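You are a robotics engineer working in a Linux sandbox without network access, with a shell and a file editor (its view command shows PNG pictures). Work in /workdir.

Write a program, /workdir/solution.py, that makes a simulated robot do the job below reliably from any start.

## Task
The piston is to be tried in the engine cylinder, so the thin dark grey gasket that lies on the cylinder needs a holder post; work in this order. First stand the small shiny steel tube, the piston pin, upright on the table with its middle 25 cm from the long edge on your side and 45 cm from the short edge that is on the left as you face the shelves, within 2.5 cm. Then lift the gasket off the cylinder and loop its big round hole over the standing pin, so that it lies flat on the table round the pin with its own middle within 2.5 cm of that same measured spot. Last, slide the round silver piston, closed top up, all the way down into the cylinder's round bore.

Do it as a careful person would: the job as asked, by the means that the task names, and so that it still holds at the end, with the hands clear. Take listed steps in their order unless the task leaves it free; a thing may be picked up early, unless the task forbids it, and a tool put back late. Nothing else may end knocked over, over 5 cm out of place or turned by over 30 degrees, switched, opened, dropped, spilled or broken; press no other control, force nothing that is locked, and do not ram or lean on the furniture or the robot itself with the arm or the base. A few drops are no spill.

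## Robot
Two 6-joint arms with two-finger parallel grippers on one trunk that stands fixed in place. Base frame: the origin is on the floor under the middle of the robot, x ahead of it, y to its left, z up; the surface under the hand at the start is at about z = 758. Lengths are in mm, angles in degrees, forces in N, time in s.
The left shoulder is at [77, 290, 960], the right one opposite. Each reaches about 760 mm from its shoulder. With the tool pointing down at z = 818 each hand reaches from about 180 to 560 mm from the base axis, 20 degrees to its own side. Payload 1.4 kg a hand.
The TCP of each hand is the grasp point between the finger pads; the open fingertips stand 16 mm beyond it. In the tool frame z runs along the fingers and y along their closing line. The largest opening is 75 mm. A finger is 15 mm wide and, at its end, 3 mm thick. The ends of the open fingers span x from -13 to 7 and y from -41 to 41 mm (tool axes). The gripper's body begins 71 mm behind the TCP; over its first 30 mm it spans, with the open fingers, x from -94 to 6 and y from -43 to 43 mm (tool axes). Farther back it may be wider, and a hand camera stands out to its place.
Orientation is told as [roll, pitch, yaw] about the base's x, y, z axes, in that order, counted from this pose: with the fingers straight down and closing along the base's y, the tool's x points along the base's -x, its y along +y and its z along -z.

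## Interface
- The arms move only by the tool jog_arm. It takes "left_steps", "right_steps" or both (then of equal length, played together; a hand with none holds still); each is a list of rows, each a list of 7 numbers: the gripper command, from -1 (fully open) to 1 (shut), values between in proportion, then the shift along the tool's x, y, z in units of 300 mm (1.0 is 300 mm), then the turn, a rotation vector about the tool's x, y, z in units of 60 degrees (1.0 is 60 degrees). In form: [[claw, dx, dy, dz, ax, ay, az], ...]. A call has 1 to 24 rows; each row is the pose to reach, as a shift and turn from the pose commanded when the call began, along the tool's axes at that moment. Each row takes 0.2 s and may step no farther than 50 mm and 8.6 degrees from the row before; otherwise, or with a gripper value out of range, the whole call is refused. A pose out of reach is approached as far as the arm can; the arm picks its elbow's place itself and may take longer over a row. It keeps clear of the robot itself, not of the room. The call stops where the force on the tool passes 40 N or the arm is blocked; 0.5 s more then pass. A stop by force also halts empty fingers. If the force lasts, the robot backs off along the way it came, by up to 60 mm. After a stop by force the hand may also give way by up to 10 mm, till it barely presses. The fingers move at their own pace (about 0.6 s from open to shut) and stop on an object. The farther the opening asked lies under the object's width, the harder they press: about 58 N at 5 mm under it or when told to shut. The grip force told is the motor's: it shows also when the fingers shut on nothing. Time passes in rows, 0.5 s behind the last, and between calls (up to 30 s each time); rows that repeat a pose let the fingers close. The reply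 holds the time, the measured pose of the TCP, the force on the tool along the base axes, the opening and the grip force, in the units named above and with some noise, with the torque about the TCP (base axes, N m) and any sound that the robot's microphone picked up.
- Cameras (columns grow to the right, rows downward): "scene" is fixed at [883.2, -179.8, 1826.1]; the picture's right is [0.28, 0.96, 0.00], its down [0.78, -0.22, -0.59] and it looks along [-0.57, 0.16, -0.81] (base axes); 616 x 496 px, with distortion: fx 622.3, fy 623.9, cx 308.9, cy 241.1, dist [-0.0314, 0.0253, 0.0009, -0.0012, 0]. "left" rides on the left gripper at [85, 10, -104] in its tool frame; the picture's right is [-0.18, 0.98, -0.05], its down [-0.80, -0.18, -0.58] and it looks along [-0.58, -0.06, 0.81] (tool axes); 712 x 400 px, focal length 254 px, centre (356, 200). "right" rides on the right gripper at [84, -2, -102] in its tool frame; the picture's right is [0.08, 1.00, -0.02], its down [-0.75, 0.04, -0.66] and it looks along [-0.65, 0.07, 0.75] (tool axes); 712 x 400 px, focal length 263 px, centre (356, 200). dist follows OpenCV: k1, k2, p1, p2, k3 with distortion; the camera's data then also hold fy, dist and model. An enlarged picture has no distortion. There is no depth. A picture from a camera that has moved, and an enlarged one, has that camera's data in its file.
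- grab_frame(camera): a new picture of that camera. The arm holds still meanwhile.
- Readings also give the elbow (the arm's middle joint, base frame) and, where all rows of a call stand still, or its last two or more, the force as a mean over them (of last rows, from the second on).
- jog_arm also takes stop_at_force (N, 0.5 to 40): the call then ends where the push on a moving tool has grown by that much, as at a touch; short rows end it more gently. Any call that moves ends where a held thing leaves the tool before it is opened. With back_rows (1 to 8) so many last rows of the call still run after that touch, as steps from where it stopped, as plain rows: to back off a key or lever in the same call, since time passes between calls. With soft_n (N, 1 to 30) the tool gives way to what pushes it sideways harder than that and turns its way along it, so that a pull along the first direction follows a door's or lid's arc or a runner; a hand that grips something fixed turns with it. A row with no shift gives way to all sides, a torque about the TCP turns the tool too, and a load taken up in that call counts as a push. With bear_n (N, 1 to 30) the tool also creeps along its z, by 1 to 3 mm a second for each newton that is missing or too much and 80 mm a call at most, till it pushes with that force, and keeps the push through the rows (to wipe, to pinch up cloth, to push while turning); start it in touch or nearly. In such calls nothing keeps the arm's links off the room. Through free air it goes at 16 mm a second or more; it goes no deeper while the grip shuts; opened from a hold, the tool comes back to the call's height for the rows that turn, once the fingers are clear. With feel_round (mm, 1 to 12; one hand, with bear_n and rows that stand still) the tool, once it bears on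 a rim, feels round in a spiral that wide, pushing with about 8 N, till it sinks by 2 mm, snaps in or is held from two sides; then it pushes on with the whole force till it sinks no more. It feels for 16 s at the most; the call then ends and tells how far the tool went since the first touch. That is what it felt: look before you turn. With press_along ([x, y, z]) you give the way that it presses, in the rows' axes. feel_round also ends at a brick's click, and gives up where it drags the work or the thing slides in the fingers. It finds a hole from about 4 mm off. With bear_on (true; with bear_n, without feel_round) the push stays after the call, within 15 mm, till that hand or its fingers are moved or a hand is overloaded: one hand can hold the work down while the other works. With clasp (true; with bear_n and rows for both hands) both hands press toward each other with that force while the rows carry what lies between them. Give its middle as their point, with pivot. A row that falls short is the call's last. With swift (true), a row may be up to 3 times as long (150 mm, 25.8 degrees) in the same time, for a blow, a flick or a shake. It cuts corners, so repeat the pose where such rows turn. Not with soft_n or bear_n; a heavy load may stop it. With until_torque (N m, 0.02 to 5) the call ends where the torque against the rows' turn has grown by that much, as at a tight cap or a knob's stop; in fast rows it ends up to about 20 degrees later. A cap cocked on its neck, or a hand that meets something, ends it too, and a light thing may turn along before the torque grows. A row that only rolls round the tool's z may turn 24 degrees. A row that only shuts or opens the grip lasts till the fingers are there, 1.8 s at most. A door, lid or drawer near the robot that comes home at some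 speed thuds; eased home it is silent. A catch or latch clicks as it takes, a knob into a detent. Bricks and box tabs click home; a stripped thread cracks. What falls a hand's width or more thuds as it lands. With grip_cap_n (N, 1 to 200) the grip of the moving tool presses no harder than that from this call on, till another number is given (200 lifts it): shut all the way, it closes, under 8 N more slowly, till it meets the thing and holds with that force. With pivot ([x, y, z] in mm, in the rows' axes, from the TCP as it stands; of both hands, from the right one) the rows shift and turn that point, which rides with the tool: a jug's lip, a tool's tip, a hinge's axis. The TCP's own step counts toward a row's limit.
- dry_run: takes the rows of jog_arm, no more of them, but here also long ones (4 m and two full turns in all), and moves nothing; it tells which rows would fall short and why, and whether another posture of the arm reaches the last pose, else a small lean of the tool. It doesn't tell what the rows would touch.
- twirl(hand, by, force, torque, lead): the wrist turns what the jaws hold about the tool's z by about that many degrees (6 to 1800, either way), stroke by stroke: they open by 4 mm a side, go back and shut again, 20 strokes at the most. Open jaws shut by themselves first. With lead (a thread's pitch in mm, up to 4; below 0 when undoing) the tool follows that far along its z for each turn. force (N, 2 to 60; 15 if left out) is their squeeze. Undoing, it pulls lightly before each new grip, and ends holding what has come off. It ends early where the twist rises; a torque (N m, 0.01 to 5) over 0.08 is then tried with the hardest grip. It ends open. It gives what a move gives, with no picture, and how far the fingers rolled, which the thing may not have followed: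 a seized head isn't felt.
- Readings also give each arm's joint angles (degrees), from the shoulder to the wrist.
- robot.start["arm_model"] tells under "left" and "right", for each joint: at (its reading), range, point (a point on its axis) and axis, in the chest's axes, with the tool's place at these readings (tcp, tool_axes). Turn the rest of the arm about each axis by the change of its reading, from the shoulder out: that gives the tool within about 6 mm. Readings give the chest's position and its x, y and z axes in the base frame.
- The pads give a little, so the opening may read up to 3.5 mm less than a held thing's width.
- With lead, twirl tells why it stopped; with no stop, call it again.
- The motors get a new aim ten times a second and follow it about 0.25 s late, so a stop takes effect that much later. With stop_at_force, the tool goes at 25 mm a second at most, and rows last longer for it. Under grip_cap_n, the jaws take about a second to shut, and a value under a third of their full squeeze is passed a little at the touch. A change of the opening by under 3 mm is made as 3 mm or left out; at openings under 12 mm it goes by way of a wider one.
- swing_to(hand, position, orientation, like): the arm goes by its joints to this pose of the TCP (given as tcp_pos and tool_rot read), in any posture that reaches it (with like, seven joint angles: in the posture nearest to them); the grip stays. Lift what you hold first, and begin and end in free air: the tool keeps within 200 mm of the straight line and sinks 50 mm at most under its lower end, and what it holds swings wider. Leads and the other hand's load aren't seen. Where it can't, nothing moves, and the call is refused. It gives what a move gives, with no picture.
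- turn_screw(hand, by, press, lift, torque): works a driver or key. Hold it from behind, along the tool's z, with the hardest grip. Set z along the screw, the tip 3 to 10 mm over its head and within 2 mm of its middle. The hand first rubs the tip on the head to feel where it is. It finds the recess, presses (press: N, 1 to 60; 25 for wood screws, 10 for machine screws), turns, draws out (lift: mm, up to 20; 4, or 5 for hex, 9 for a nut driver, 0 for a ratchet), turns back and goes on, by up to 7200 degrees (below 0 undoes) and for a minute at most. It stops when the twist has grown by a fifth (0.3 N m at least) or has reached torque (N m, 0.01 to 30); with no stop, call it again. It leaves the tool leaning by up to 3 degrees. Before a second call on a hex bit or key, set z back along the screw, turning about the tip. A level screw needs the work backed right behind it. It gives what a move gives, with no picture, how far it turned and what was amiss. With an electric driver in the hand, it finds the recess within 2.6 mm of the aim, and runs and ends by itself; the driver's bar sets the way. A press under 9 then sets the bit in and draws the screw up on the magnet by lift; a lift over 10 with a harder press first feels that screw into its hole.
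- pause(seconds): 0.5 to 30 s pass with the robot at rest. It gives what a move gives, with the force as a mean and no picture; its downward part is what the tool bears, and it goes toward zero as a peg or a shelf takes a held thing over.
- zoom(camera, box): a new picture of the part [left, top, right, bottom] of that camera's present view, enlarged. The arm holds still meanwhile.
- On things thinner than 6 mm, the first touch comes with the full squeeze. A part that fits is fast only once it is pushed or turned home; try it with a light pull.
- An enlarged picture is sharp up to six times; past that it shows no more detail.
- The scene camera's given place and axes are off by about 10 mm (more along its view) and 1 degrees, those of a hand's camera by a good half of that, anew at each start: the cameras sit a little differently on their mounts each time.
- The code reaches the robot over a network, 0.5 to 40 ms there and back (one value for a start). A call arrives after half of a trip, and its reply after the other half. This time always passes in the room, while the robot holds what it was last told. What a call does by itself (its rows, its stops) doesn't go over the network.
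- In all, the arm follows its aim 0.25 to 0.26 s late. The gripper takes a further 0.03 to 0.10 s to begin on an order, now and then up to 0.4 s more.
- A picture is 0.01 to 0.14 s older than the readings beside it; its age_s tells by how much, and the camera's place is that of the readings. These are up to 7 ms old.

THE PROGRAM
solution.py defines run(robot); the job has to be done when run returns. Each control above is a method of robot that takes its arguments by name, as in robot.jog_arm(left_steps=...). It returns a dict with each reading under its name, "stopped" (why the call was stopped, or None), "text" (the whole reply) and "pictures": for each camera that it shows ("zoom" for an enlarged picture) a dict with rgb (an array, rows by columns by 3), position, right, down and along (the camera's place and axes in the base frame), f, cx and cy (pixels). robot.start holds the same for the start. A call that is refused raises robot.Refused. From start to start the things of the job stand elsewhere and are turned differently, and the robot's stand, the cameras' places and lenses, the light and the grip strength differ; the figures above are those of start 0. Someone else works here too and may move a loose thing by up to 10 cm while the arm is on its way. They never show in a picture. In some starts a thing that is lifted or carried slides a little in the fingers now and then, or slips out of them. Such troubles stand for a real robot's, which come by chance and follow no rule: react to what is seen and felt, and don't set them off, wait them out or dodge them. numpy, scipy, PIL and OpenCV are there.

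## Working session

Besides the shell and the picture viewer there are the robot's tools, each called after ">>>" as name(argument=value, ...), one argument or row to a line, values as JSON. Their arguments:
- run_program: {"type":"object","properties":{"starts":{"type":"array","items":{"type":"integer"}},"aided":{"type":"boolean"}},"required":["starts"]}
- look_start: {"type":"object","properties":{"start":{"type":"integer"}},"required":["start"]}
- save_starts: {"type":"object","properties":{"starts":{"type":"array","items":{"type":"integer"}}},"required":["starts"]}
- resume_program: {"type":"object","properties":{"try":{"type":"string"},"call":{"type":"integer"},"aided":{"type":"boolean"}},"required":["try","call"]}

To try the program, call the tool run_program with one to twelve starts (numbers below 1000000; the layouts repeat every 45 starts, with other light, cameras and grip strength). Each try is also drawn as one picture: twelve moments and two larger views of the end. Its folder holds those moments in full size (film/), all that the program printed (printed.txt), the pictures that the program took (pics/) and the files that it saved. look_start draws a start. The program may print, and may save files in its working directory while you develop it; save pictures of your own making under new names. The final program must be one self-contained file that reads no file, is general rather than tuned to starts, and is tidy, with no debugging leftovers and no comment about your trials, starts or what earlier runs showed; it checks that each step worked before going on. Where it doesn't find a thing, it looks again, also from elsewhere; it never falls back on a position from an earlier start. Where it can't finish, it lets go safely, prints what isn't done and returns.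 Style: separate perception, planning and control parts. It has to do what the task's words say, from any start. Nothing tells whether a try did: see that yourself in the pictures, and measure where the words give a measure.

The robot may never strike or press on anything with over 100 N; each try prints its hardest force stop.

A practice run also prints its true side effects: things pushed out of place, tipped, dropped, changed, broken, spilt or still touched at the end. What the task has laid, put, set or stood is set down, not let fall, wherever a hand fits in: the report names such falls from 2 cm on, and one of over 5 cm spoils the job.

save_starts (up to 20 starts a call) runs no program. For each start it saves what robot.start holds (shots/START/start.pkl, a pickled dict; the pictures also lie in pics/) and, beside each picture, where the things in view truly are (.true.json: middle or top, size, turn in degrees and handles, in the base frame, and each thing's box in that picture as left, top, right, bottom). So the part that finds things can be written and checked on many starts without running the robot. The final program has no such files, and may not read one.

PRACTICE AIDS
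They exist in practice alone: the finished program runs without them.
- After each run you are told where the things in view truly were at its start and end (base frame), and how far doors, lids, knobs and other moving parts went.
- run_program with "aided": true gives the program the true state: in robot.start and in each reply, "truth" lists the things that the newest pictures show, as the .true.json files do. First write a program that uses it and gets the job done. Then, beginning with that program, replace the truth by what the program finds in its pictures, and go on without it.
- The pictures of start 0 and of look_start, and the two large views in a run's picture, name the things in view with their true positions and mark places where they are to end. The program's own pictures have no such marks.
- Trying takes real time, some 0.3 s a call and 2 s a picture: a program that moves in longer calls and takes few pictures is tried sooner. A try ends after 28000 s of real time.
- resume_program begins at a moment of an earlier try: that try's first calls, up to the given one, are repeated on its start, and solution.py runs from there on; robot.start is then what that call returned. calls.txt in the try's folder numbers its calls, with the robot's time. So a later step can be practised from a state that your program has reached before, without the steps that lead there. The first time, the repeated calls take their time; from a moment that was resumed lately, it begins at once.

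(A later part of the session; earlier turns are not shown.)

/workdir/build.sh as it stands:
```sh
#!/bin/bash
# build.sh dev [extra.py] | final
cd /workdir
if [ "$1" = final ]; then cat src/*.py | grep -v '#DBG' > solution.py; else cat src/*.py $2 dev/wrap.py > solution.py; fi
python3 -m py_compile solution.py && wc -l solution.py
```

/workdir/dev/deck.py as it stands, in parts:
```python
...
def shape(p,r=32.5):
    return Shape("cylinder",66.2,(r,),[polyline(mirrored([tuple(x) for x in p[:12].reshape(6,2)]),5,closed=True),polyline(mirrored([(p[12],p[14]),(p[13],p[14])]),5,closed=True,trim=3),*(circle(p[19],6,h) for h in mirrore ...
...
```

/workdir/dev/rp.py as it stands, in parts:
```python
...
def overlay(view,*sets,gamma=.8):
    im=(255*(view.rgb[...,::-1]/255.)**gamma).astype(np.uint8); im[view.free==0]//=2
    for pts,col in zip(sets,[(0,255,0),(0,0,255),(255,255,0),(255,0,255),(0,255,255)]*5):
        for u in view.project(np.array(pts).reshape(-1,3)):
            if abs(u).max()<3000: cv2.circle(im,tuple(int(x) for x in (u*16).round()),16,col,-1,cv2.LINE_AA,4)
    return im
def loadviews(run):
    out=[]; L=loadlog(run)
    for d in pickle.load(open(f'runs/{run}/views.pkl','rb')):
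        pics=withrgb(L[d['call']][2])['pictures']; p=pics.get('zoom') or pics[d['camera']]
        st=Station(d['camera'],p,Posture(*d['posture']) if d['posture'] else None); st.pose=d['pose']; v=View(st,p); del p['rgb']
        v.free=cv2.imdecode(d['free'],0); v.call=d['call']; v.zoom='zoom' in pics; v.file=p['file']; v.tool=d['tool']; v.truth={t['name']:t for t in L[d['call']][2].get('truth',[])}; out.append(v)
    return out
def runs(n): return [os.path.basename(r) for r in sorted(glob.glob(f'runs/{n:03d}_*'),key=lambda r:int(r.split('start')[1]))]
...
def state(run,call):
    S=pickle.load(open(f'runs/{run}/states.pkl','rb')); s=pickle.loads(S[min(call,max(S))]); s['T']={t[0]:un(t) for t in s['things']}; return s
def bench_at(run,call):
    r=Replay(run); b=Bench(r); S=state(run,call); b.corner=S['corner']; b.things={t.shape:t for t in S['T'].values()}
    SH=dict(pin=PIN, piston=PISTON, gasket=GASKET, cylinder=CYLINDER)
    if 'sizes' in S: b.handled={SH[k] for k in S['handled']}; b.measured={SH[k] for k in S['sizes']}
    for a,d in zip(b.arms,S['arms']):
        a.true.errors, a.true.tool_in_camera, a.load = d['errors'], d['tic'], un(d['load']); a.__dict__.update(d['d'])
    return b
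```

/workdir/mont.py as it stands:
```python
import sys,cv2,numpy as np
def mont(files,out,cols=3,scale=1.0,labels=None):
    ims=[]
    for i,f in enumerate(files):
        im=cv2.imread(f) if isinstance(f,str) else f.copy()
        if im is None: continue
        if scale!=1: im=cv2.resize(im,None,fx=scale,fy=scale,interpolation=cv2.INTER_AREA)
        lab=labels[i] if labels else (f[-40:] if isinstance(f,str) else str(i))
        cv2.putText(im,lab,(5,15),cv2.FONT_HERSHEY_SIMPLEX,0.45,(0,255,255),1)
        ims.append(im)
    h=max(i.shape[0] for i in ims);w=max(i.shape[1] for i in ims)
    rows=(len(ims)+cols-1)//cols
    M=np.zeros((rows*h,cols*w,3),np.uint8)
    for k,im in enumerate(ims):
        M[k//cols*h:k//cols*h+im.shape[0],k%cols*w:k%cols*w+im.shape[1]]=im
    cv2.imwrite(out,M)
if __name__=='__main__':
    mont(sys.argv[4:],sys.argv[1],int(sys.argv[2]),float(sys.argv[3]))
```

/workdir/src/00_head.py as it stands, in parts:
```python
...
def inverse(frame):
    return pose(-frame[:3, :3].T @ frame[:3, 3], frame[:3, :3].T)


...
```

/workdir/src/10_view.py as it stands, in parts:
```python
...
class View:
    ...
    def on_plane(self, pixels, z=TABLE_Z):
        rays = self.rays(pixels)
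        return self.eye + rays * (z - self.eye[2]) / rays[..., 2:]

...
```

View /workdir/v/a.png

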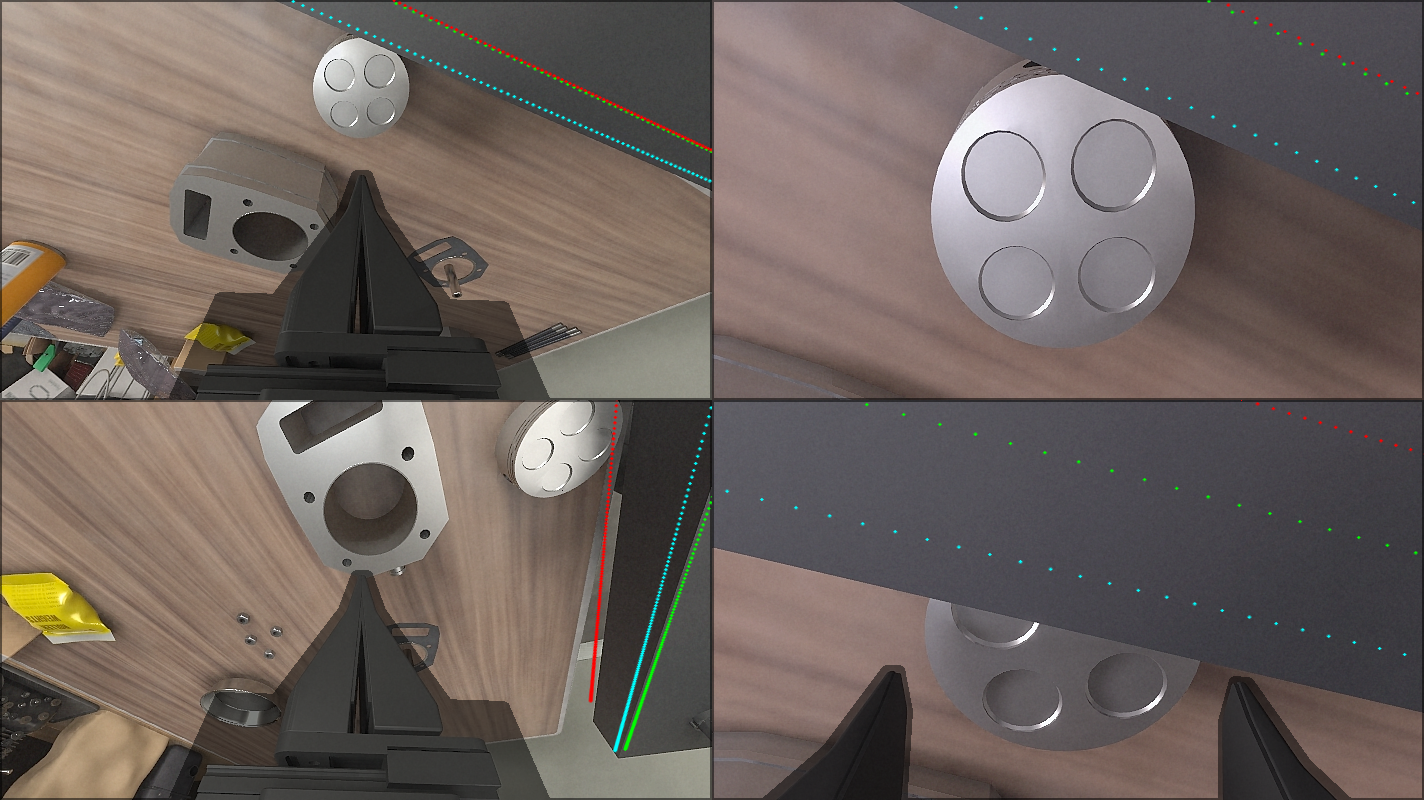

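```bash
cd /workdir && cat > /tmp/p2.py <<'E'
exec(open('/workdir/dev/rp.py').read())
V={v.call:v for v in loadviews('056_start35')}
P={145:[(280,2),(711,193)],146:[(180,2),(711,231)],155:[(2,148),(711,309)],148:[(615,351),(694,3)]}
for z in (840,850,855,860,870):
    print(z,[ (c,V[c].on_plane(np.array(p,float),z)[:,:2].round(0).tolist()) for c,p in P.items()])
v=V[148]
print([v.on_plane(np.array([(594,320),(622,95)],float),z).round(0).tolist() for z in (780,790,800,810)])
cv2.imwrite('v/a.png',cv2.resize((255*(v.rgb[...,::-1]/255.)**.5).astype(np.uint8)[:,400:],None,fx=2.5,fy=2.5))
S=state('056_start35',150); print(S['corner']); 
for a in S['arms']: print(a['errors'].reshape(4,6))
E
python3 /tmp/p2.py; sed -n 200,280p src/20_survey.py; cat src/30_table.py
```

```text
840 [(145, [[164.0, -169.0], [168.0, 164.0]]), (146, [[164.0, -160.0], [165.0, -44.0]]), (155, [[175.0, -178.0], [175.0, -49.0]]), (148, [[150.0, 483.0], [160.0, -123.0]])]
850 [(145, [[162.0, -167.0], [167.0, 145.0]]), (146, [[163.0, -158.0], [164.0, -50.0]]), (155, [[169.0, -173.0], [169.0, -59.0]]), (148, [[159.0, 445.0], [168.0, -128.0]])]
855 [(145, [[162.0, -166.0], [166.0, 135.0]]), (146, [[162.0, -158.0], [163.0, -53.0]]), (155, [[166.0, -170.0], [166.0, -63.0]]), (148, [[164.0, 426.0], [173.0, -131.0]])]
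860 [(145, [[161.0, -165.0], [165.0, 126.0]]), (146, [[162.0, -157.0], [162.0, -56.0]]), (155, [[163.0, -168.0], [163.0, -68.0]]), (148, [[168.0, 407.0], [177.0, -134.0]])]
870 [(145, [[160.0, -162.0], [163.0, 106.0]]), (146, [[160.0, -155.0], [161.0, -62.0]]), (155, [[157.0, -163.0], [157.0, -78.0]]), (148, [[177.0, 369.0], [186.0, -139.0]])]
[[[148.0, 488.0, 780.0], [147.0, -35.0, 780.0]], [[155.0, 459.0, 790.0], [154.0, -43.0, 790.0]], [[162.0, 430.0, 800.0], [161.0, -51.0, 800.0]], [[169.0, 401.0, 810.0], [168.0, -58.0, 810.0]]]
[[ -0.1    1.     0.   210.88]
 [ -1.    -0.1    0.   586.31]
 [  0.     0.     1.   760.  ]
 [  0.     0.     0.     1.  ]]
[[  2.33   4.73   5.53   0.23  -1.33  -0.1 ]
 [  0.31   0.9   -0.24  -1.44  -1.25   4.07]
 [  0.     0.03   0.03   0.42   1.    -0.  ]
 [  8.83  -1.   -14.04   0.51   0.14  -0.11]]
[[-1.68 -0.85  1.16 -0.05 -0.89 -0.19]
 [-0.19 -0.35  0.3  -0.44  0.28  2.91]
 [ 0.    0.06  0.04  0.41  0.95  0.  ]
 [-5.    3.4   7.29 -0.02  0.01  0.01]]
        return sorted(earlier, key=lambda other: -(own & near(other)).sum())[:count]

    def match_with_earlier(self, view, reach, grains):
        for other in self.partners(view):
            for key in {view, other} - set(grains):
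                grains[key] = self.grain(key)
            found = self.match(grains[other], grains[view], reach)
            if len(found) >= 5:
                first, second, weights = map(np.array, zip(*found))
                self.matches[other, view] = (other.project(self.CHART.places(first)),
                                             view.project(self.CHART.places(second)), weights)

    def match(self, first, second, reach, stride=22):
        """Pairs of cells with the same grain, each with a weight that is low along the grain."""
        half, rim, found = self.PATCH, self.PATCH + reach, []
        shared = cv2.boxFilter(first[1] * second[1], cv2.CV_32F, (2 * half + 1,) * 2)
        inner = slice(rim, -rim, stride)
        for row, column in np.argwhere(shared[inner, inner] > 0.9) * stride + rim:
            patch = first[0][row - half:row + half + 1, column - half:column + half + 1]
            area = second[0][row - rim:row + rim + 1, column - rim:column + rim + 1]
            likeness = cv2.matchTemplate(np.float32(area), np.float32(patch), cv2.TM_CCOEFF_NORMED)
            _, best, _, (u, v) = cv2.minMaxLoc(likeness)
            if best < 0.65 or min(u, v) == 0 or max(u, v) == 2 * reach:
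                continue
            n = likeness[v - 1:v + 2, u - 1:u + 2].astype(float)
            mixed = (n[0, 2] + n[2, 0] - n[0, 0] - n[2, 2]) / 4
            bend = np.array([[2 * best - n[1, 0] - n[1, 2], mixed],
                             [mixed, 2 * best - n[0, 1] - n[2, 1]]])
            sharpness, directions = np.linalg.eigh(bend)
            if sharpness[0] > 1e-4:
                rest = np.linalg.solve(bend, [(n[1, 2] - n[1, 0]) / 2, (n[2, 1] - n[0, 1]) / 2])
                noise = self.CHART.cell * np.sqrt((1 - best) / sharpness / 40 + 0.08 ** 2)
                found.append(((column, row), np.clip(rest, -1, 1) + (column + u, row + v) - reach,
                              directions.T / noise[:, None]))
        return found

    @staticmethod
    def table_slopes(view, places):
        """How the table points under fixed pixels move with the camera's shift and turn."""
        rays = places - view.eye
        moves = np.concatenate([np.broadcast_to(np.eye(3), (len(rays), 3, 3)),
                                np.radians(np.cross(np.eye(3), rays[:, None]))], 1)
        moves = moves - moves[..., 2:] * (rays / rays[:, 2:])[:, None]
        return moves[..., :2].transpose(0, 2, 1)

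    def adjust(self, tolerances):
        """Robust least squares over the arms' errors and each station's own."""
        stations = [view.station for view in self.views]
        size, own = len(TrueArm.USUAL), 6 * len(stations)
        usual = np.r_[np.zeros(own), TrueArm.USUAL, TrueArm.USUAL]
        spread = np.concatenate([self.OWN_SPREAD] * len(stations) + [TrueArm.SPREAD] * 2)
        for tolerance in tolerances:
            link = np.eye(own, len(usual))
            for i, station in enumerate(stations):
                arm, first = self.arms[station.camera], own + size * HANDS.index(station.camera)
                link[6 * i:6 * i + 6, first:first + size] = arm.slopes(station.posture)
            normal, gradient = np.zeros((own, own)), np.zeros(own)
            self.stats = {}  #DBG
            for (a, b), (first, second, weights) in self.matches.items():
                i, j = self.views.index(a), self.views.index(b)
                places = a.on_plane(first)
                miss = (weights @ (places - b.on_plane(second))[:, :2, None])[..., 0]
                slope = weights @ np.dstack([self.table_slopes(a, places),
                                             -self.table_slopes(b, places)])
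                trust = (1 + (miss ** 2).sum(1) / tolerance ** 2) ** -0.5
                slope = (slope * trust[:, None, None]).reshape(-1, 12)
                both = np.r_[6 * i:6 * i + 6, 6 * j:6 * j + 6]
                normal[np.ix_(both, both)] += slope.T @ slope
                gradient[both] += slope.T @ (miss * trust[:, None]).ravel()
                self.stats[i, j] = (len(miss), (length(miss) < 4).sum())  #DBG
            values = np.concatenate([s.own_error for s in stations]
                                    + [self.arms[hand].errors for hand in HANDS])
            values -= np.linalg.solve(link.T @ normal @ link + np.diag(spread ** -2),
                                      link.T @ gradient + (values - usual) / spread ** 2)
            for hand, errors in zip(HANDS, values[own:].reshape(2, -1)):
                self.arms[hand].errors = errors
            for station, error in zip(stations, values[:own].reshape(-1, 6)):
                station.own_error = error
                self.place(station)


# ======================================================================================
# Perception: the table's edges
# ======================================================================================

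def rim_points(view):
    """Places where the brown top meets the table's pale grey rim, with their outward normals."""
    places, runs, _ = view.edges_on_plane(TABLE_Z, 3.2 * view.lens[0, 0])
    normals = unit(np.cross(runs, EZ))
    probes = places[:, None] + np.array([-9, -7, -5, 4, 6, 8])[:, None] * normals[:, None]
    tones = sample(view.tone, view.project(probes))
    brighter, redder = (tones[:, 3:].mean(1) - tones[:, :3].mean(1)).T[:2]
    outward = -np.sign(redder)
    chosen = view.shows(probes).all(1) & (np.abs(redder) > 0.1) & (brighter * outward > -0.1)
    return places[chosen], (normals * outward[:, None])[chosen]


def best_rim_line(sightings, yaw):
    """Among lines with this outward heading, the best supported: its support and its points.

    Support is the length along which the rim was seen, counted more where views agree on it.
    """
    outward, along = level(yaw), level(yaw + 90)
    facing = [places[normals @ outward > 0.96] for places, normals in sightings]
    offsets, stretches = np.arange(-900, 1100, 2.5), np.arange(-1200, 1200, 25)
    counts = 0
    for places in facing:
        seen = np.histogram2d(places @ outward, places @ along, (offsets, stretches))[0]
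        counts += cv2.boxFilter(seen, -1, (1, 3), normalize=False) > 3
    support = 25 * np.minimum(counts, 3).sum(1) / 3
    points = np.concatenate(facing)
    return support.max(), points[np.abs(points @ outward - offsets[support.argmax()] - 1.25) < 6]


def find_table_corner(views):
    """The frame at the near left corner, x along the long edge and y across the table, or None."""
    sightings = [rim_points(view) for view in views]

    def edges(yaw):
        return best_rim_line(sightings, yaw - 90), best_rim_line(sightings, yaw + 180)

    yaw = max(np.arange(-150, -30, 0.5), key=lambda a: np.prod([line[0] for line in edges(a)]))
    (long_support, long_edge), (short_support, short_edge) = edges(yaw)
    dbg('table', yaw, long_support, short_support)  #DBG
    if min(long_support, short_support) < 130:
        return None
    spans = np.vstack([long_edge - long_edge.mean(0),
                       np.cross(short_edge - short_edge.mean(0), EZ)])
    run, stray = spans @ level(yaw), spans @ level(yaw + 90)
    rotation = turn((yaw + np.degrees(run @ stray / (run @ run))) * EZ)
    inside = np.median(short_edge @ rotation[:, 0]), np.median(long_edge @ rotation[:, 1])
    return pose(rotation @ np.r_[inside, TABLE_Z], rotation)
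```

View /workdir/v/a.png

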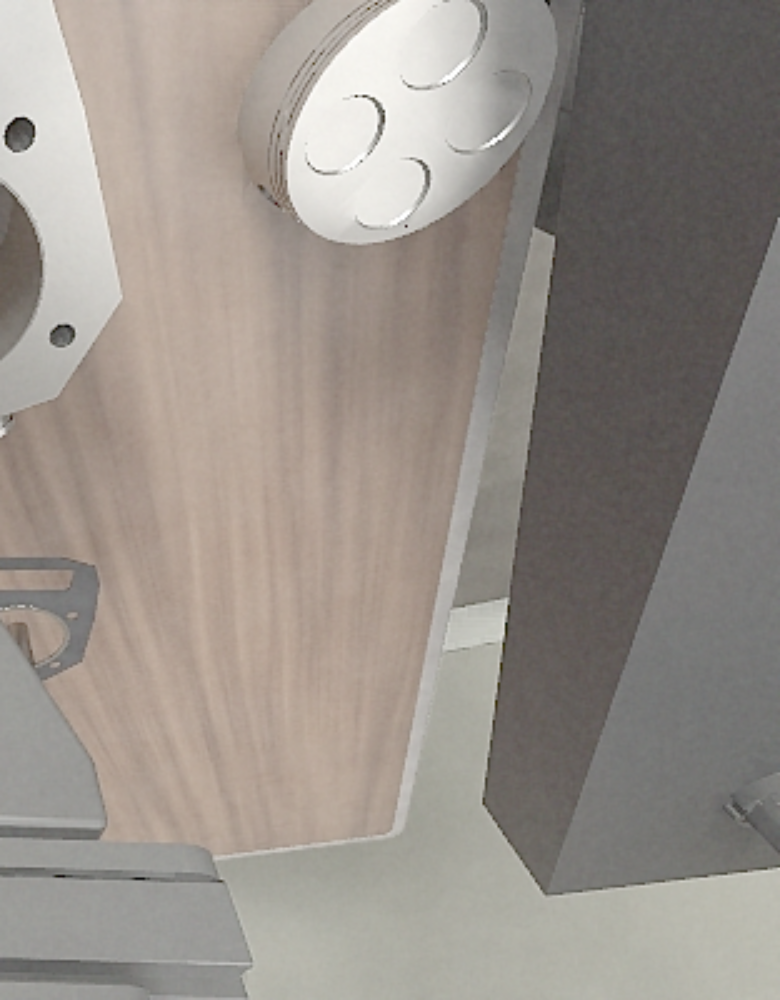

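```bash
cd /workdir && cat > /tmp/p3.py <<'E'
exec(open('/workdir/dev/rp.py').read())
b=bench_at('056_start40',49)
for t in b.things.values(): print(t.shape.name,t.top,t.yaw,t.height,t.radius)
print(b.spot,[a.position for a in b.arms]); arm=b.arms[1]
print(arm.linkage.low,arm.linkage.high)
print(inverse(arm.true.tool_in_camera)[:3,3], arm.true.stated_mount[:3,3])
V=loadviews('056_start40')
print([ (v.call,v.zoom) for v in V][:30])
cv2.imwrite('v/a.png',np.vstack([np.hstack([overlay(v) for v in V[-4:-2]]),np.hstack([cv2.resize(cv2.imread('runs/056_start40/pics/000_scene.png'),(712,573)),cv2.resize(cv2.imread('runs/056_start41/pics/000_scene.png'),(712,573))])]))
E
python3 /tmp/p3.py; sed -n 45,53p runs/056_start40/calls.txt | cut -c1-150; sed -n 1,215p src/35_things.py
```

```text
pin [ 687.4  -104.22  803.72] -0.0071162799249621005 43.7192422973726 7.348593292466379
piston [ 473.37 -276.05  799.12] 72.63670428265046 39.9997774962684 34.13314346348237
gasket [ 590.6  -159.41  831.34] -93.0584562753633 1.2003842223685504 33.110598133665846
cylinder [ 590.6  -159.41  830.14] -93.0584562753633 70.82627268672593 34.66647383009928
[474.09 120.97 760.  ] [array([ 227.76,  482.49, 1019.58]), array([ 638.69, -106.23,  898.66])]
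[-145.  -85.   22.  -85.    5. -115.] [170. 115. 172.  85. 175. 115.]
[  85.14  -10.65 -105.75] [  82.6   -13.47 -103.26]
[(3, False), (5, False), (7, False), (9, False), (11, False), (13, False), (15, False), (17, False), (19, False), (21, False), (23, False), (27, False), (29, False), (31, False), (33, False), (35, False), (37, False), (39, False), (41, False), (43, False), (45, False), (46, True), (48, False), (49, True), (54, False), (55, True), (57, False), (58, True), (63, False), (64, True)]
45 112.3 s grab_frame
46 113.3 s zoom
47 116.1 s jog_arm
48 116.1 s grab_frame
49 117.1 s zoom
50 121.8 s jog_arm
51 123.0 s jog_arm
52 125.3 s jog_arm
53 128.2 s jog_arm
# ======================================================================================
# Perception: the things
# ======================================================================================

@dataclass(eq=False)
class Shape:
    """A kind of thing at its usual size. Its origin is the middle of the circles on its top.

    Circles are radii, and details are the top's other edges. The top looks the same after a turn
    by `symmetry`. The weight is in N. A barrel has a hollow (as a share of its radius), and may
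    have grooves (depths of their edges) and two tongues at its foot (their length).
    """

    name: str
    height: float
    circles: tuple
    details: list
    barrel: bool
    symmetry: float
    weight: float
    hollow: float = 0.0
    grooves: tuple = ()
    tongues: float = 0.0

    def __post_init__(self):
        self.face = joined(*(circle(r, 16 + int(r)) for r in self.circles), *self.details)

    @property
    def radius(self):
        return self.circles[0]

    def ring(self, depth, eye):
        """Edge points and tangents round a barrel, and how squarely each faces the eye."""
        points, tangents = circle(self.radius, 36, -depth * EZ)
        return points, tangents, (unit(eye - points) * points)[:, :2].sum(1) / self.radius

    def flanks(self, eye, pixels_per_mm):
        """Parts of a barrel's outline: its sides, and its grooves where they can be told apart."""
        half = np.degrees(np.arccos(min(1.0, self.radius / length(eye[:2]))))
        depths = np.linspace(0.15, 0.8, 10)[:, None, None] * self.height * EZ
        sides = self.radius * level(heading(eye) + np.array([half, -half])) - depths
        rings = [self.ring(depth, eye) for depth in self.grooves]
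        return ([(sides.reshape(20, 3), np.tile(EZ, (20, 1)), np.full(20, half > 50))]
                + [(points, runs, square * pixels_per_mm > 1.5) for points, runs, square in rings])

    def underside(self, eye):
        """Parts of a barrel's outline that count when it has fallen over or its top is hidden."""
        top, foot = self.ring(0, eye), self.ring(self.height, eye)
        from_above, from_below = np.array([eye[2], -self.height - eye[2]]) > 0.1 * length(eye)
        between_tongues = np.abs(foot[0][:, :1]) < self.radius * np.cos(np.radians(TONGUE_ANGLE))
        hem = foot[0] + self.tongues * between_tongues * EZ
        return [(*top[:2], (top[2] > 0.1) & ~from_above),
                (hem, foot[1], (foot[2] > 0.1) | from_below),
                (hem * [self.hollow, self.hollow, 1], foot[1], np.full(36, from_below))]


def mirrored(half):
    """The corners of a level outline that is symmetric about its x axis."""
    return [(x, y, 0) for x, y in half] + [(x, -y, 0) for x, y in half[::-1]]


def plate_details(rim, slot, holes, hole_radius):
    """The edges of the gasket or of the cylinder's deck, from the corners and holes of one half."""
    return [polyline(mirrored(rim), 5, closed=True),
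            polyline(mirrored(slot), 5, closed=True, trim=3),
            *(circle(hole_radius, 6, hole) for hole in mirrored(holes))]


GASKET_RIM = [(-50.7, 25.2), (-25.3, 50.6), (25.9, 50.7), (58.8, 47.7), (75, 41.9), (82.2, 21)]
DECK_RIM = [(-49.2, 24.8), (-24.4, 49.6), (25.1, 49.6), (57.6, 46.7), (73.5, 40.9), (81.3, 19.1)]
GASKET_DETAILS = plate_details(GASKET_RIM, [(52.8, 29.3), (72.3, 29.3)],
                               [(-30.3, 32.2), (26.8, 34.6)], 3.9)
DECK_DETAILS = plate_details(DECK_RIM, [(52, 28.4), (70.6, 28.4)],
                             [(-29.2, 31.4), (26.1, 34.2)], 3.7)
FOOTPRINT = polyline(mirrored(GASKET_RIM), 15, closed=True)
GASKET_MIDDLE = (15.75, 0, 0)
GASKET_WALLS = {180: 17.6, 135: 20.6, -135: 20.6, 90: 17.6, -90: 17.6}  # heading: width
POCKETS = [circle(9.85, 12, middle) for middle in mirrored([(-12.8, 12.8), (12.8, 12.8)])]
RING_GROOVES = (3.46, 4.74, 6.8, 8.06, 11.06, 12.32)
PIN_HOLE_DEPTH, PIN_HOLE_RADIUS = 22.0, 7.0
TONGUE_ANGLE, PAST_TONGUES = 54.0, 7.5

PIN = Shape("pin", 45.5, (6.9, 4.1), [], True, 1, 0.35, 0.6)
PISTON = Shape("piston", 37.5, (32.0,), POCKETS, True, 90, 1.3, 0.85, RING_GROOVES, 6.0)
CROWN = Shape("crown", 0.0, (), POCKETS, False, 90, 0.0)
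GASKET = Shape("gasket", 1.2, (33.1, 36.9), GASKET_DETAILS, False, 360, 0.5)
CYLINDER = Shape("cylinder", 66.4, (32.5,), DECK_DETAILS, False, 360, 9.0)


@dataclass
class Thing:
    """A shape as found. Support is the share of its outline that the pictures show.

    Scale is its size against the usual one, and stretch a further factor on its height alone.
    """

    shape: Shape
    frame: np.ndarray
    scale: float = 1.0
    support: float = 0.0
    stretch: float = 1.0

    @property
    def top(self):
        return self.frame[:3, 3]

    @property
    def axis(self):
        return self.frame[:3, 2]

    @property
    def yaw(self):
        return heading(self.frame[:3, 0])

    @property
    def radius(self):
        return self.scale * self.shape.radius

    @property
    def height(self):
        return self.scale * self.stretch * self.shape.height

    @property
    def weight(self):
        return self.scale ** 3 * self.shape.weight

    @property
    def tilt(self):
        return angle_between(self.axis, EZ)

    @property
    def foot(self):
        return self.top - self.height * self.axis

    @property
    def bottom(self):
        return self.skin[:, 2].min()

    @property
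    def level(self):
        return self.tilt < 5

    @property
    def upside_down(self):
        return self.tilt > 135

    @property
    def on_table(self):
        return self.level and abs(self.foot[2] - TABLE_Z) < 6

    @property
    def levelled(self):
        return replace(self, frame=pose(self.top, turn(self.yaw * EZ)))

    @property
    def flipped(self):
        """The same body, with its other end taken for the top."""
        return replace(self, frame=self.frame @ pose(-self.height * EZ, turn(180 * EX)))

    def at(self, points):
        """Where points of the usual-sized shape are on this thing."""
        return carry(self.frame, self.scale * np.multiply(points, (1, 1, self.stretch)))

    def spun(self, angle):
        return replace(self, frame=self.frame @ pose(rotation=turn(angle * EZ)))

    def along(self, directions):
        return directions @ self.frame[:3, :3].T

    def moved(self, motion):
        return replace(self, frame=motion @ self.frame)

    def lowered_to(self, z):
        return self.moved(pose((z - self.bottom) * EZ))

    def distance(self, points):
        """How far the points are from a simple body that encloses this thing."""
        local = carry(inverse(self.frame), points) / self.scale
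        if self.shape.barrel:
            beyond = length(local[..., :2]) - self.shape.radius
        else:
            outward = np.cross(EZ, FOOTPRINT[1])
            beyond = (local @ outward.T - (FOOTPRINT[0] * outward).sum(1)).max(-1) - 1.3
        height = self.height / self.scale
        gap = box_distance(np.stack([beyond, local[..., 2]], -1), (-np.inf, -height), (0, 0))
        if self.shape is CYLINDER:
            gap = np.minimum(gap, box_distance(local, (-75, -11, -height), (-50, 11, -15)))
        return self.scale * gap

    @property
    def skin(self):
        """Points round the top and the foot."""
        rim = circle(self.shape.radius, 12) if self.shape.barrel else FOOTPRINT
        return self.at(np.vstack([rim[0], rim[0] - self.shape.height * EZ]))

    def outline(self, view):
        """Edge points, their tangents, and which of them face the view."""
        eye = carry(inverse(self.frame), view.eye) / self.scale
        shown = unit(eye)[2] > 0.1 if self.shape.barrel else abs(unit(eye)[2]) > 0.07
        parts = [(*self.shape.face, np.full(len(self.shape.face[0]), shown))]
        if self.shape.barrel:
            parts += self.shape.flanks(eye, view.pixels_per_mm(self.top))
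            parts += [(points, tangents, facing & (self.axis[2] < 0.5 or not shown))
                      for points, tangents, facing in self.shape.underside(eye)]
        points, tangents, facing = joined(*parts)
        return self.at(points), self.along(tangents), facing

    def evidence(self, views):
        """How clearly, from 0 to 1, the views show edges where this thing has them."""
        clear, shown = 0.0, 20.0
        for view in views:
            points, tangents, facing = self.outline(view)
            found = edge_evidence(view, points[facing], tangents[facing])
            clear, shown = clear + found[0].sum(), shown + found[1].sum()
        return clear / shown
```

View /workdir/v/a.png

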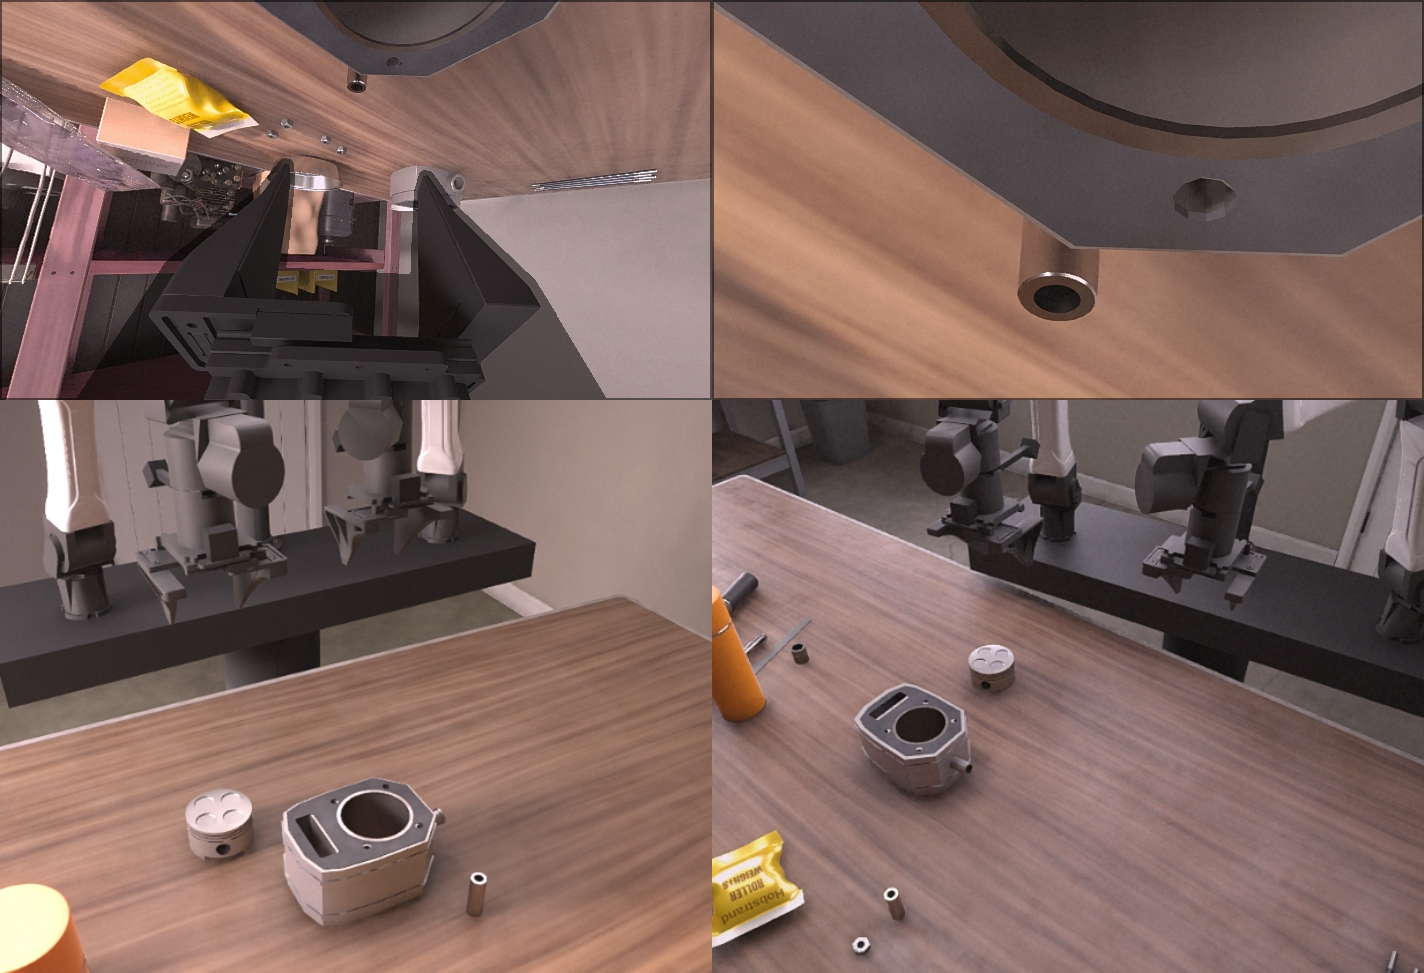

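```bash
cd /workdir && python3 dev/resume.py 056_start40 49 'arm = bench.arms[1]; arm.set_opening(45); balls = hand_balls(45)
    def probe(name, place, rot, obstacles, low=-40):
        tool = pose(place, rot); floor = 0
        for z in np.arange(1000, 700, -0.5):
            tool[2, 3] = z
            if clearance(tool, balls, obstacles) < 0: break
        c = carry(tool, balls[:, :3]); g = np.min([t.distance(c) for t in obstacles] + [c[:, 2] - TABLE_Z], 0) - balls[:, 3]
        try:
            bench.go(arm, shifted(tool, 25 * EZ)); arm.settle(shifted(tool, 8 * EZ), 2)
            held = arm.lower(shifted(tool, low * EZ), 2.5)
            c = carry(arm.pose, balls[:, :3]); g = np.min([t.distance(c) for t in obstacles] + [c[:, 2] - TABLE_Z], 0) - balls[:, 3]
            print("PROBE", name, held, "gap", g.min().round(1), balls[g.argmin()], "fingers", g[balls[:, 2] > -20].min().round(1), "tcp", arm.position.round(1), "down", (-arm.pose[2, :3]).round(3))
            arm.press(0.0); arm.rise(40)
        except Setback as s: print("PROBE", name, s); arm.rise(40)
    P = np.array([520., -30, 900]); yaw = bearing(arm, P)
    P = np.array([600., 60, 900]); yaw = bearing(arm, P)
    for lean in (50, 62, 70, 80): probe(f"table{lean}", P, attitude(yaw, lean), [])
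    P = np.array([380., -40, 900]); yaw = bearing(arm, P)
    for lean in (0, -35, -50): probe(f"table{lean}", np.array([300., -100, 900]), attitude(yaw, lean), [])
    for side in (45, 60, -60): probe(f"side{side}", P, attitude(yaw, 0, side), [])
    cyl = bench.things[CYLINDER]; obs = bench.all_but()
    for lean in (38, 45, 52):
        rot = attitude(8, lean); place = cyl.at((42, 0, 0)) - rot @ np.array([85, -10, -115])
        probe(f"deck{lean}", place, rot, obs)
' && echo ok
```

```text
2629 solution.py
ok
```

>>> resume_program(
  try="056_start40",
  call=49,
  aided=true,
)

```text
start 40: the program ran to its end; ended at 238 s after 78 calls; force stops 0; side effects: none; picture: runs/058_start40/film.png
truly, at the start (base frame, mm): wrist pin middle [687.0, -102.0, 781.0], turned 129.0 degrees; steel head gasket middle [591.0, -171.0, 830.0], turned -93.0 degrees; piston middle [476.0, -272.0, 778.0], turned 163.0 degrees; engine cylinder middle [591.0, -159.0, 794.0], turned -93.0 degrees; short socket middle [582.0, -447.0, 772.0], turned -138.0 degrees; can lid middle [695.0, -470.0, 941.0], turned -18.0 degrees
truly, at the end (base frame, mm): wrist pin middle [687.0, -102.0, 781.0], turned 129.0 degrees; steel head gasket middle [591.0, -171.0, 830.0], turned -93.0 degrees; piston middle [476.0, -272.0, 778.0], turned 163.0 degrees; engine cylinder middle [591.0, -159.0, 794.0], turned -93.0 degrees; roller weight pack middle [884.0, -191.0, 774.0]; head nut middle [867.0, -78.0, 762.0], turned -37.0 degrees; head nut middle [917.0, -78.0, 762.0], turned -25.0 degrees; head nut middle [873.0, -10.0, 762.0], turned -92.0 degrees; head nut middle [888.0, 32.0, 762.0], turned 22.0 degrees; parts cleaner can middle [695.0, -470.0,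 848.0], turned -18.0 degrees; can lid middle [695.0, -470.0, 941.0], turned -18.0 degrees; clutch spring box middle [1042.0, -220.0, 787.0], turned -89.0 degrees; short socket middle [582.0, -447.0, 772.0], turned -138.0 degrees; zip bag of screws middle [1046.0, -316.0, 811.0]; nut dish middle [1002.0, 31.0, 781.0], turned -105.0 degrees; zip bag of bushes middle [839.0, -500.0, 777.0]
PROBE table50 True gap -0.5 [ 7. 26. 16.  0.] fingers -0.5 tcp [601.4  60.8 775.1] down [0.77 0.   0.64]
PROBE table62 True gap -3.8 [  90.   -8. -124.   15.] fingers 19.5 tcp [600.5  60.5 793.1] down [ 0.89 -0.    0.47]
PROBE table70 True gap -3.5 [  90.   -8. -124.   15.] fingers 42.2 tcp [600.1  60.1 814.2] down [ 0.94 -0.    0.34]
PROBE table80 True gap -3.2 [  90.    8. -124.   15.] fingers 69.4 tcp [600.2  59.8 839. ] down [0.98 0.   0.17]
PROBE table0 True gap -0.7 [ 7. 26. 16.  0.] fingers -0.7 tcp [300.1 -99.7 775.4] down [0. 0. 1.]
PROBE table-35 the right arm cannot reach there
PROBE table-50 the right arm cannot reach there
PROBE side45 True gap -0.6 [  7. -26.  16.   0.] fingers -0.6 tcp [380.6 -40.1 789.1] down [ 0.   -0.71  0.7 ]
PROBE side60 the right arm cannot reach there
PROBE side-60 the right arm cannot reach there
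PROBE deck38 the right arm cannot reach there
PROBE deck45 the right arm cannot reach there
PROBE deck52 True gap 2.3 [  90.   -8. -124.   15.] fingers 58.5 tcp [ 729.8 -174.3  844.7] down [ 0.79 -0.    0.61]
```

```bash
cd /workdir && ls runs/058_start40; tail -14 runs/058_start40/dbg.txt 2>/dev/null| cut -c1-170; cat dev/lg.sh; python3 - <<'E'
exec(open('/workdir/dev/rp.py').read())
b=bench_at('056_start35',49)
for t in b.things.values(): print(t.shape.name,t.top,t.yaw,t.height,t.radius)
for arm in b.arms: print(inverse(arm.true.tool_in_camera)[:3,3], arm.true.stated_mount[:3,3])
M=[]
for r in runs(54)+runs(53):
    b=bench_at(r,49)
    for arm in b.arms: M.append(np.r_[inverse(arm.true.tool_in_camera)[:3,3], arm.true.stated_mount[:3,3], inverse(arm.true.tool_in_camera)[:3,2]])
M=np.array(M); print(M.mean(0),M.std(0),M.min(0),M.max(0),sep='\n')
E
```

```text
calls.txt
dbg.txt
film
film.png
log.pkl
pics
printed.txt
solution.py
states.pkl
views.pkl
67    r 217.0 [370.36 -32.87 852.47] lead [-0.12 -0.69 -0.96  0.82 -0.04 -0.19] F [-0.1 -0.1 -1.4] w 45.0 0.1 
68    r 219.0 [369.94 -32.78 888.55] lead [-0.03 -0.88 -0.68  0.6   0.03 -0.04] F [ 0.4  0.7 -2.4] w 45.0 0.0 
69    r 221.1 [367.91 -33.15 924.52] lead [-0.21 -0.64 -0.41  0.24 -0.3   0.22] F [ 4.4  0.8 -0.3] w 45.0 0.1 
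70    r 223.2 [366.1  -33.11 962.7 ] lead [-0.19 -0.01 -1.04  0.67 -0.39 -0.01] F [-3.8  0.4 -1.1] w 45.0 0.1 
71    r 228.3 [ 739.52 -171.64  858.49] lead [-0.11  0.87 -0.5  -0.16  0.2  -0.04] F [-3.9 -1.1 -0.3] w 45.0 0.1 
72    r 230.0 [ 739.26 -171.76  842.68] lead [-0.08  0.9   0.47 -0.57  0.26 -0.14] F [-1.2  0.2  1.3] w 45.0 0.1 
73    r 231.4 [ 738.03 -172.24  835.51] lead [-0.12  1.07 -0.39 -0.14  0.37 -0.34] F [-3.5 -0.1  1.1] w 45.0 0.0 
74    r 232.5 [ 740.58 -172.4   841.04] lead [-0.18  0.6   0.25 -0.57  0.14 -0.07] F [-0.1  0.3  1.5] w 45.0 0.1 
74      miss [-1.11 -0.39 -2.57] [ 0.22  0.14 -0.06]
75    r 233.7 [ 738.17 -172.17  832.04] lead [-0.14 -0.25 -0.66  0.37 -0.06  0.14] F [-5.  -1.3 -0.9] w 45.0 0.1 
76    r 234.8 [ 741.02 -172.7   834.73] lead [-0.14  1.05 -1.12  0.37  0.22 -0.23] F [-5.2 -1.2  0.4] w 45.0 0.0 
77    r 236.3 [ 741.69 -172.64  835.9 ] lead [ 0.01  0.18 -0.31  0.43  0.1   0.02] F [12.6  3.3  0.2] w 45.0 0.1 
78    r 238.3 [ 740.01 -172.84  865.87] lead [-0.08  0.48 -2.25  1.42 -0.04 -0.07] F [-1.8  0.9 -2.1] w 45.0 0.1 
78 real 87.9 cpu 1.81
#!/bin/bash
# lg.sh RUN first [last] : arm lines shortened
grep -v cand /workdir/runs/$1/dbg.txt | awk -v a=$2 -v b=${3:-9999} '$1>=a && $1<=b' | grep -v '^ ' | grep -v ' miss ' | sed -E 's/ lead \[[^]]*\]//; s/ +/ /g; s/\[ /[/g; s/ \]/]/g; s/([0-9]{3}\.[0-9])[0-9]/\1/g' | cut -c1-170
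pin [476.72 113.05 808.79] 0.025395592445915497 46.378298066759335 7.0331924540799875
piston [ 203.81 -112.23  801.74] 24.905010833211666 41.80857286365534 35.67664884365256
gasket [ 351.76 -150.42  834.61] -95.44642864364447 1.1624055458551623 32.06301963983823
cylinder [ 351.76 -150.42  833.45] -95.44642864364447 74.02904635057907 36.23409648183463
[  93.27   10.54 -111.58] [ 83.56  11.36 -97.39]
[ 83.37  -3.11 -92.7 ] [  87.14   -6.6  -104.34]
[  83.78   -0.79 -101.56   82.3    -0.06 -101.51   -0.6     0.      0.79]
[5.   8.77 5.42 3.14 7.78 1.84 0.04 0.07 0.03]
[  74.06  -18.41 -114.32   75.41  -12.99 -104.96   -0.67   -0.1     0.74]
[ 93.6   14.58 -89.03  87.71  12.5  -97.73  -0.53   0.13   0.84]
```

View /workdir/runs/058_start40/film.png

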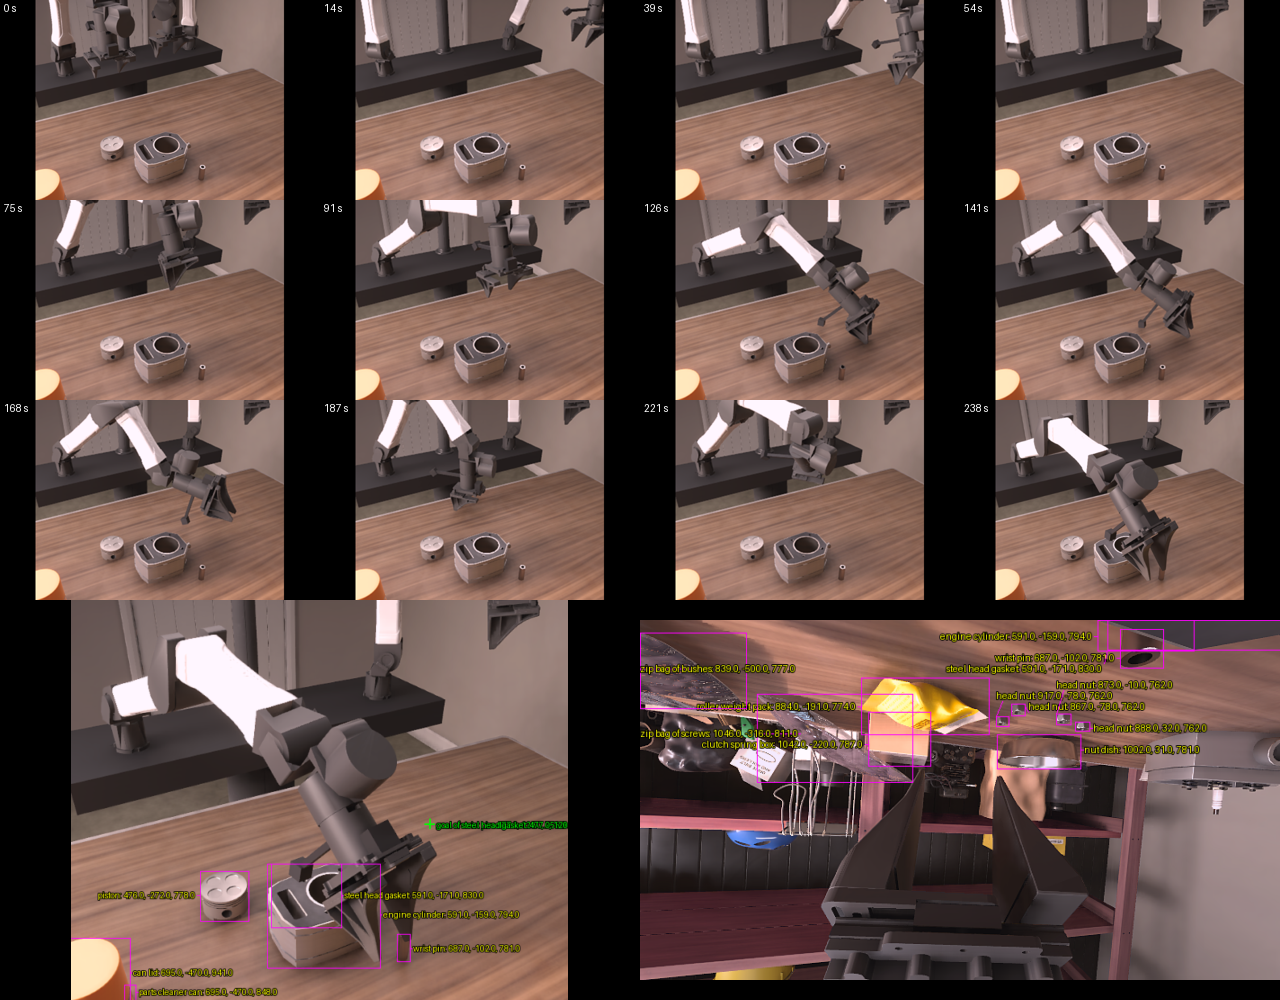

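```bash
cd /workdir && python3 dev/resume.py 056_start35 49 'balls = hand_balls(45)
    def probe(name, place, rot, obstacles, low=-40):
        tool = pose(place, rot); floor = 0
        for z in np.arange(1000, 700, -0.5):
            tool[2, 3] = z
            if clearance(tool, balls, obstacles) < 0: break
        try:
            bench.go(arm, shifted(tool, 30 * EZ))
            for _ in range(4):
                held = arm.lower(shifted(tool, low * EZ), 3); z = arm.position[2]
                arm.press(-6 * EZ)
                if arm.position[2] > z - 1: break
            c = carry(arm.pose, balls[:, :3]); g = np.min([t.distance(c) for t in obstacles] + [c[:, 2] - TABLE_Z], 0) - balls[:, 3]
            print("PROBE", arm.hand, name, held, "gap", g.min().round(1), balls[g.argmin()], "fingers", g[balls[:, 2] > -20].min().round(1), "tcp", arm.position.round(1), "down", (-arm.pose[2, :3]).round(3))
            arm.press(0.0); arm.rise(40)
        except Setback as s: print("PROBE", name, s)
    for arm, P in zip(bench.arms, ([620., 300, 900], [640., -60, 900])):
        arm.set_opening(45); P = np.array(P); yaw = bearing(arm, P)
        for lean in (60, 70, 82): probe(f"table{lean}", P, attitude(yaw, lean), [])
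    cyl = bench.things[CYLINDER]; obs = bench.all_but()
    for lean in (28, 36, 44, 52):
        rot = attitude(18, lean); place = cyl.at((42, 0, 0)) - rot @ np.array([88, -4, -110])
        probe(f"deck{lean}", place, rot, obs)
    for side in (-25, 25):
        rot = turn(side * level(18)) @ attitude(18, 44); place = cyl.at((42, 0, 0)) - rot @ np.array([88, -4, -110])
        probe(f"deckside{side}", place, rot, obs)
    print(bench.things[GASKET].top)
' && echo ok
```

```text
2632 solution.py
ok
```

>>> resume_program(
  try="056_start35",
  call=49,
)

```text
start 35: the program ran to its end; ended at 495 s after 236 calls; force stops 4, the hardest at 44 N; side effects: none; picture: runs/059_start35/film.png
truly, at the start (base frame, mm): wrist pin middle [478.0, 117.0, 778.0], turned 85.0 degrees; folding table top top [582.0, -355.0, 754.0], turned -95.0 degrees; steel head gasket middle [352.0, -163.0, 829.0], turned -95.0 degrees; piston middle [205.0, -111.0, 775.0], turned 25.0 degrees; engine cylinder middle [353.0, -152.0, 791.0], turned -95.0 degrees; cylinder stud middle [595.0, 440.0, 758.0], turned -92.0 degrees; cylinder stud middle [598.0, 478.0, 758.0], turned -96.0 degrees; cylinder stud middle [602.0, 457.0, 758.0], turned -94.0 degrees; cylinder stud middle [606.0, 496.0, 758.0], turned -98.0 degrees; short socket middle [505.0, -512.0, 768.0], turned -54.0 degrees; head nut middle [600.0, -70.0, 758.0], turned -126.0 degrees; parts cleaner can middle [611.0, -482.0, 844.0], turned -20.0 degrees; head nut middle [575.0, -24.0, 758.0], turned -55.0 degrees; steel rule middle [513.0, -532.0, 755.0], turned 177.0 degrees; spark plug middle [661.0, 263.0, 837.0], turned -7.0 degrees; head nut middle [625.0, -28.0, 758.0], turned -13.0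 degrees
truly, at the end (base frame, mm): wrist pin middle [478.0, 117.0, 778.0], turned 85.0 degrees; folding table top top [582.0, -355.0, 754.0], turned -95.0 degrees; steel head gasket middle [260.0, -174.0, 786.0], turned -96.0 degrees; piston middle [205.0, -111.0, 775.0], turned 25.0 degrees; engine cylinder middle [351.0, -153.0, 791.0], turned -94.0 degrees; head nut middle [600.0, -70.0, 758.0], turned -126.0 degrees; head nut middle [575.0, -24.0, 758.0], turned -55.0 degrees; head nut middle [623.0, -25.0, 758.0], turned -14.0 degrees; head nut middle [624.0, 15.0, 758.0], turned -91.0 degrees; roller weight pack middle [812.0, -211.0, 770.0]; nut dish middle [749.0, 92.0, 774.0], turned -47.0 degrees; cylinder stud middle [595.0, 440.0, 758.0], turned -92.0 degrees; cylinder stud middle [598.0, 478.0, 758.0], turned -96.0 degrees
truly, parts that move: small torque wrench setting grip turns from 0 (shut) to 270 (open) degrees: 0 at the start, 0 to 0 on the way, 0 at the end
PROBE left table60 True gap -5.3 [  90.   -8. -124.   15.] fingers 5.1 tcp [614.7 299.7 779.6] down [ 0.85 -0.    0.53]
PROBE left table70 True gap -5.3 [  90.    8. -124.   15.] fingers 37.1 tcp [619.3 300.3 809.4] down [0.93 0.   0.36]
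PROBE left table82 True gap -5.7 [  90.    8. -124.   15.] fingers 71.1 tcp [619.8 299.9 840.3] down [0.99 0.   0.14]
PROBE table60 the right arm stopped (stopped in row 3 (right hand): the force on the tool passed its limit at 40 N (the readings are from after the stop); the commanded pose is now the measured one)
PROBE right table70 True gap -5.8 [  90.    8. -124.   15.] fingers 27.2 tcp [633.5 -63.5 800.2] down [0.91 0.   0.41]
PROBE right table82 True gap -6.1 [  90.    8. -124.   15.] fingers 70.2 tcp [640.7 -59.4 839.5] down [0.99 0.   0.15]
PROBE right deck28 True gap -1.1 [ 7. 26. 16.  0.] fingers -1.1 tcp [ 455.8 -157.3  776.4] down [0.42 0.   0.91]
PROBE deck36 the right arm stopped (stopped in row 4 (right hand): the force on the tool passed its limit at 42 N (the readings are from after the stop); the commanded pose is now the measured one)
PROBE deck44 the right arm stopped (stopped in row 2 (right hand): the force on the tool passed its limit at 44 N (the readings are from after the stop); the commanded pose is now the measured one)
PROBE deck52 the right arm stopped (stopped in row 6 (right hand): the force on the tool passed its limit at 42 N (the readings are from after the stop); the commanded pose is now the measured one)
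PROBE right deckside-25 True gap -8.5 [  90.    8. -124.   15.] fingers 18.6 tcp [ 464.5 -164.7  806.1] down [0.53 0.49 0.7 ]
PROBE right deckside25 True gap -1.9 [  90.   -8. -124.   15.] fingers 32.5 tcp [ 470.3 -149.9  818.8] down [ 0.58 -0.43  0.69]
[ 351.76 -150.42  834.61]
```

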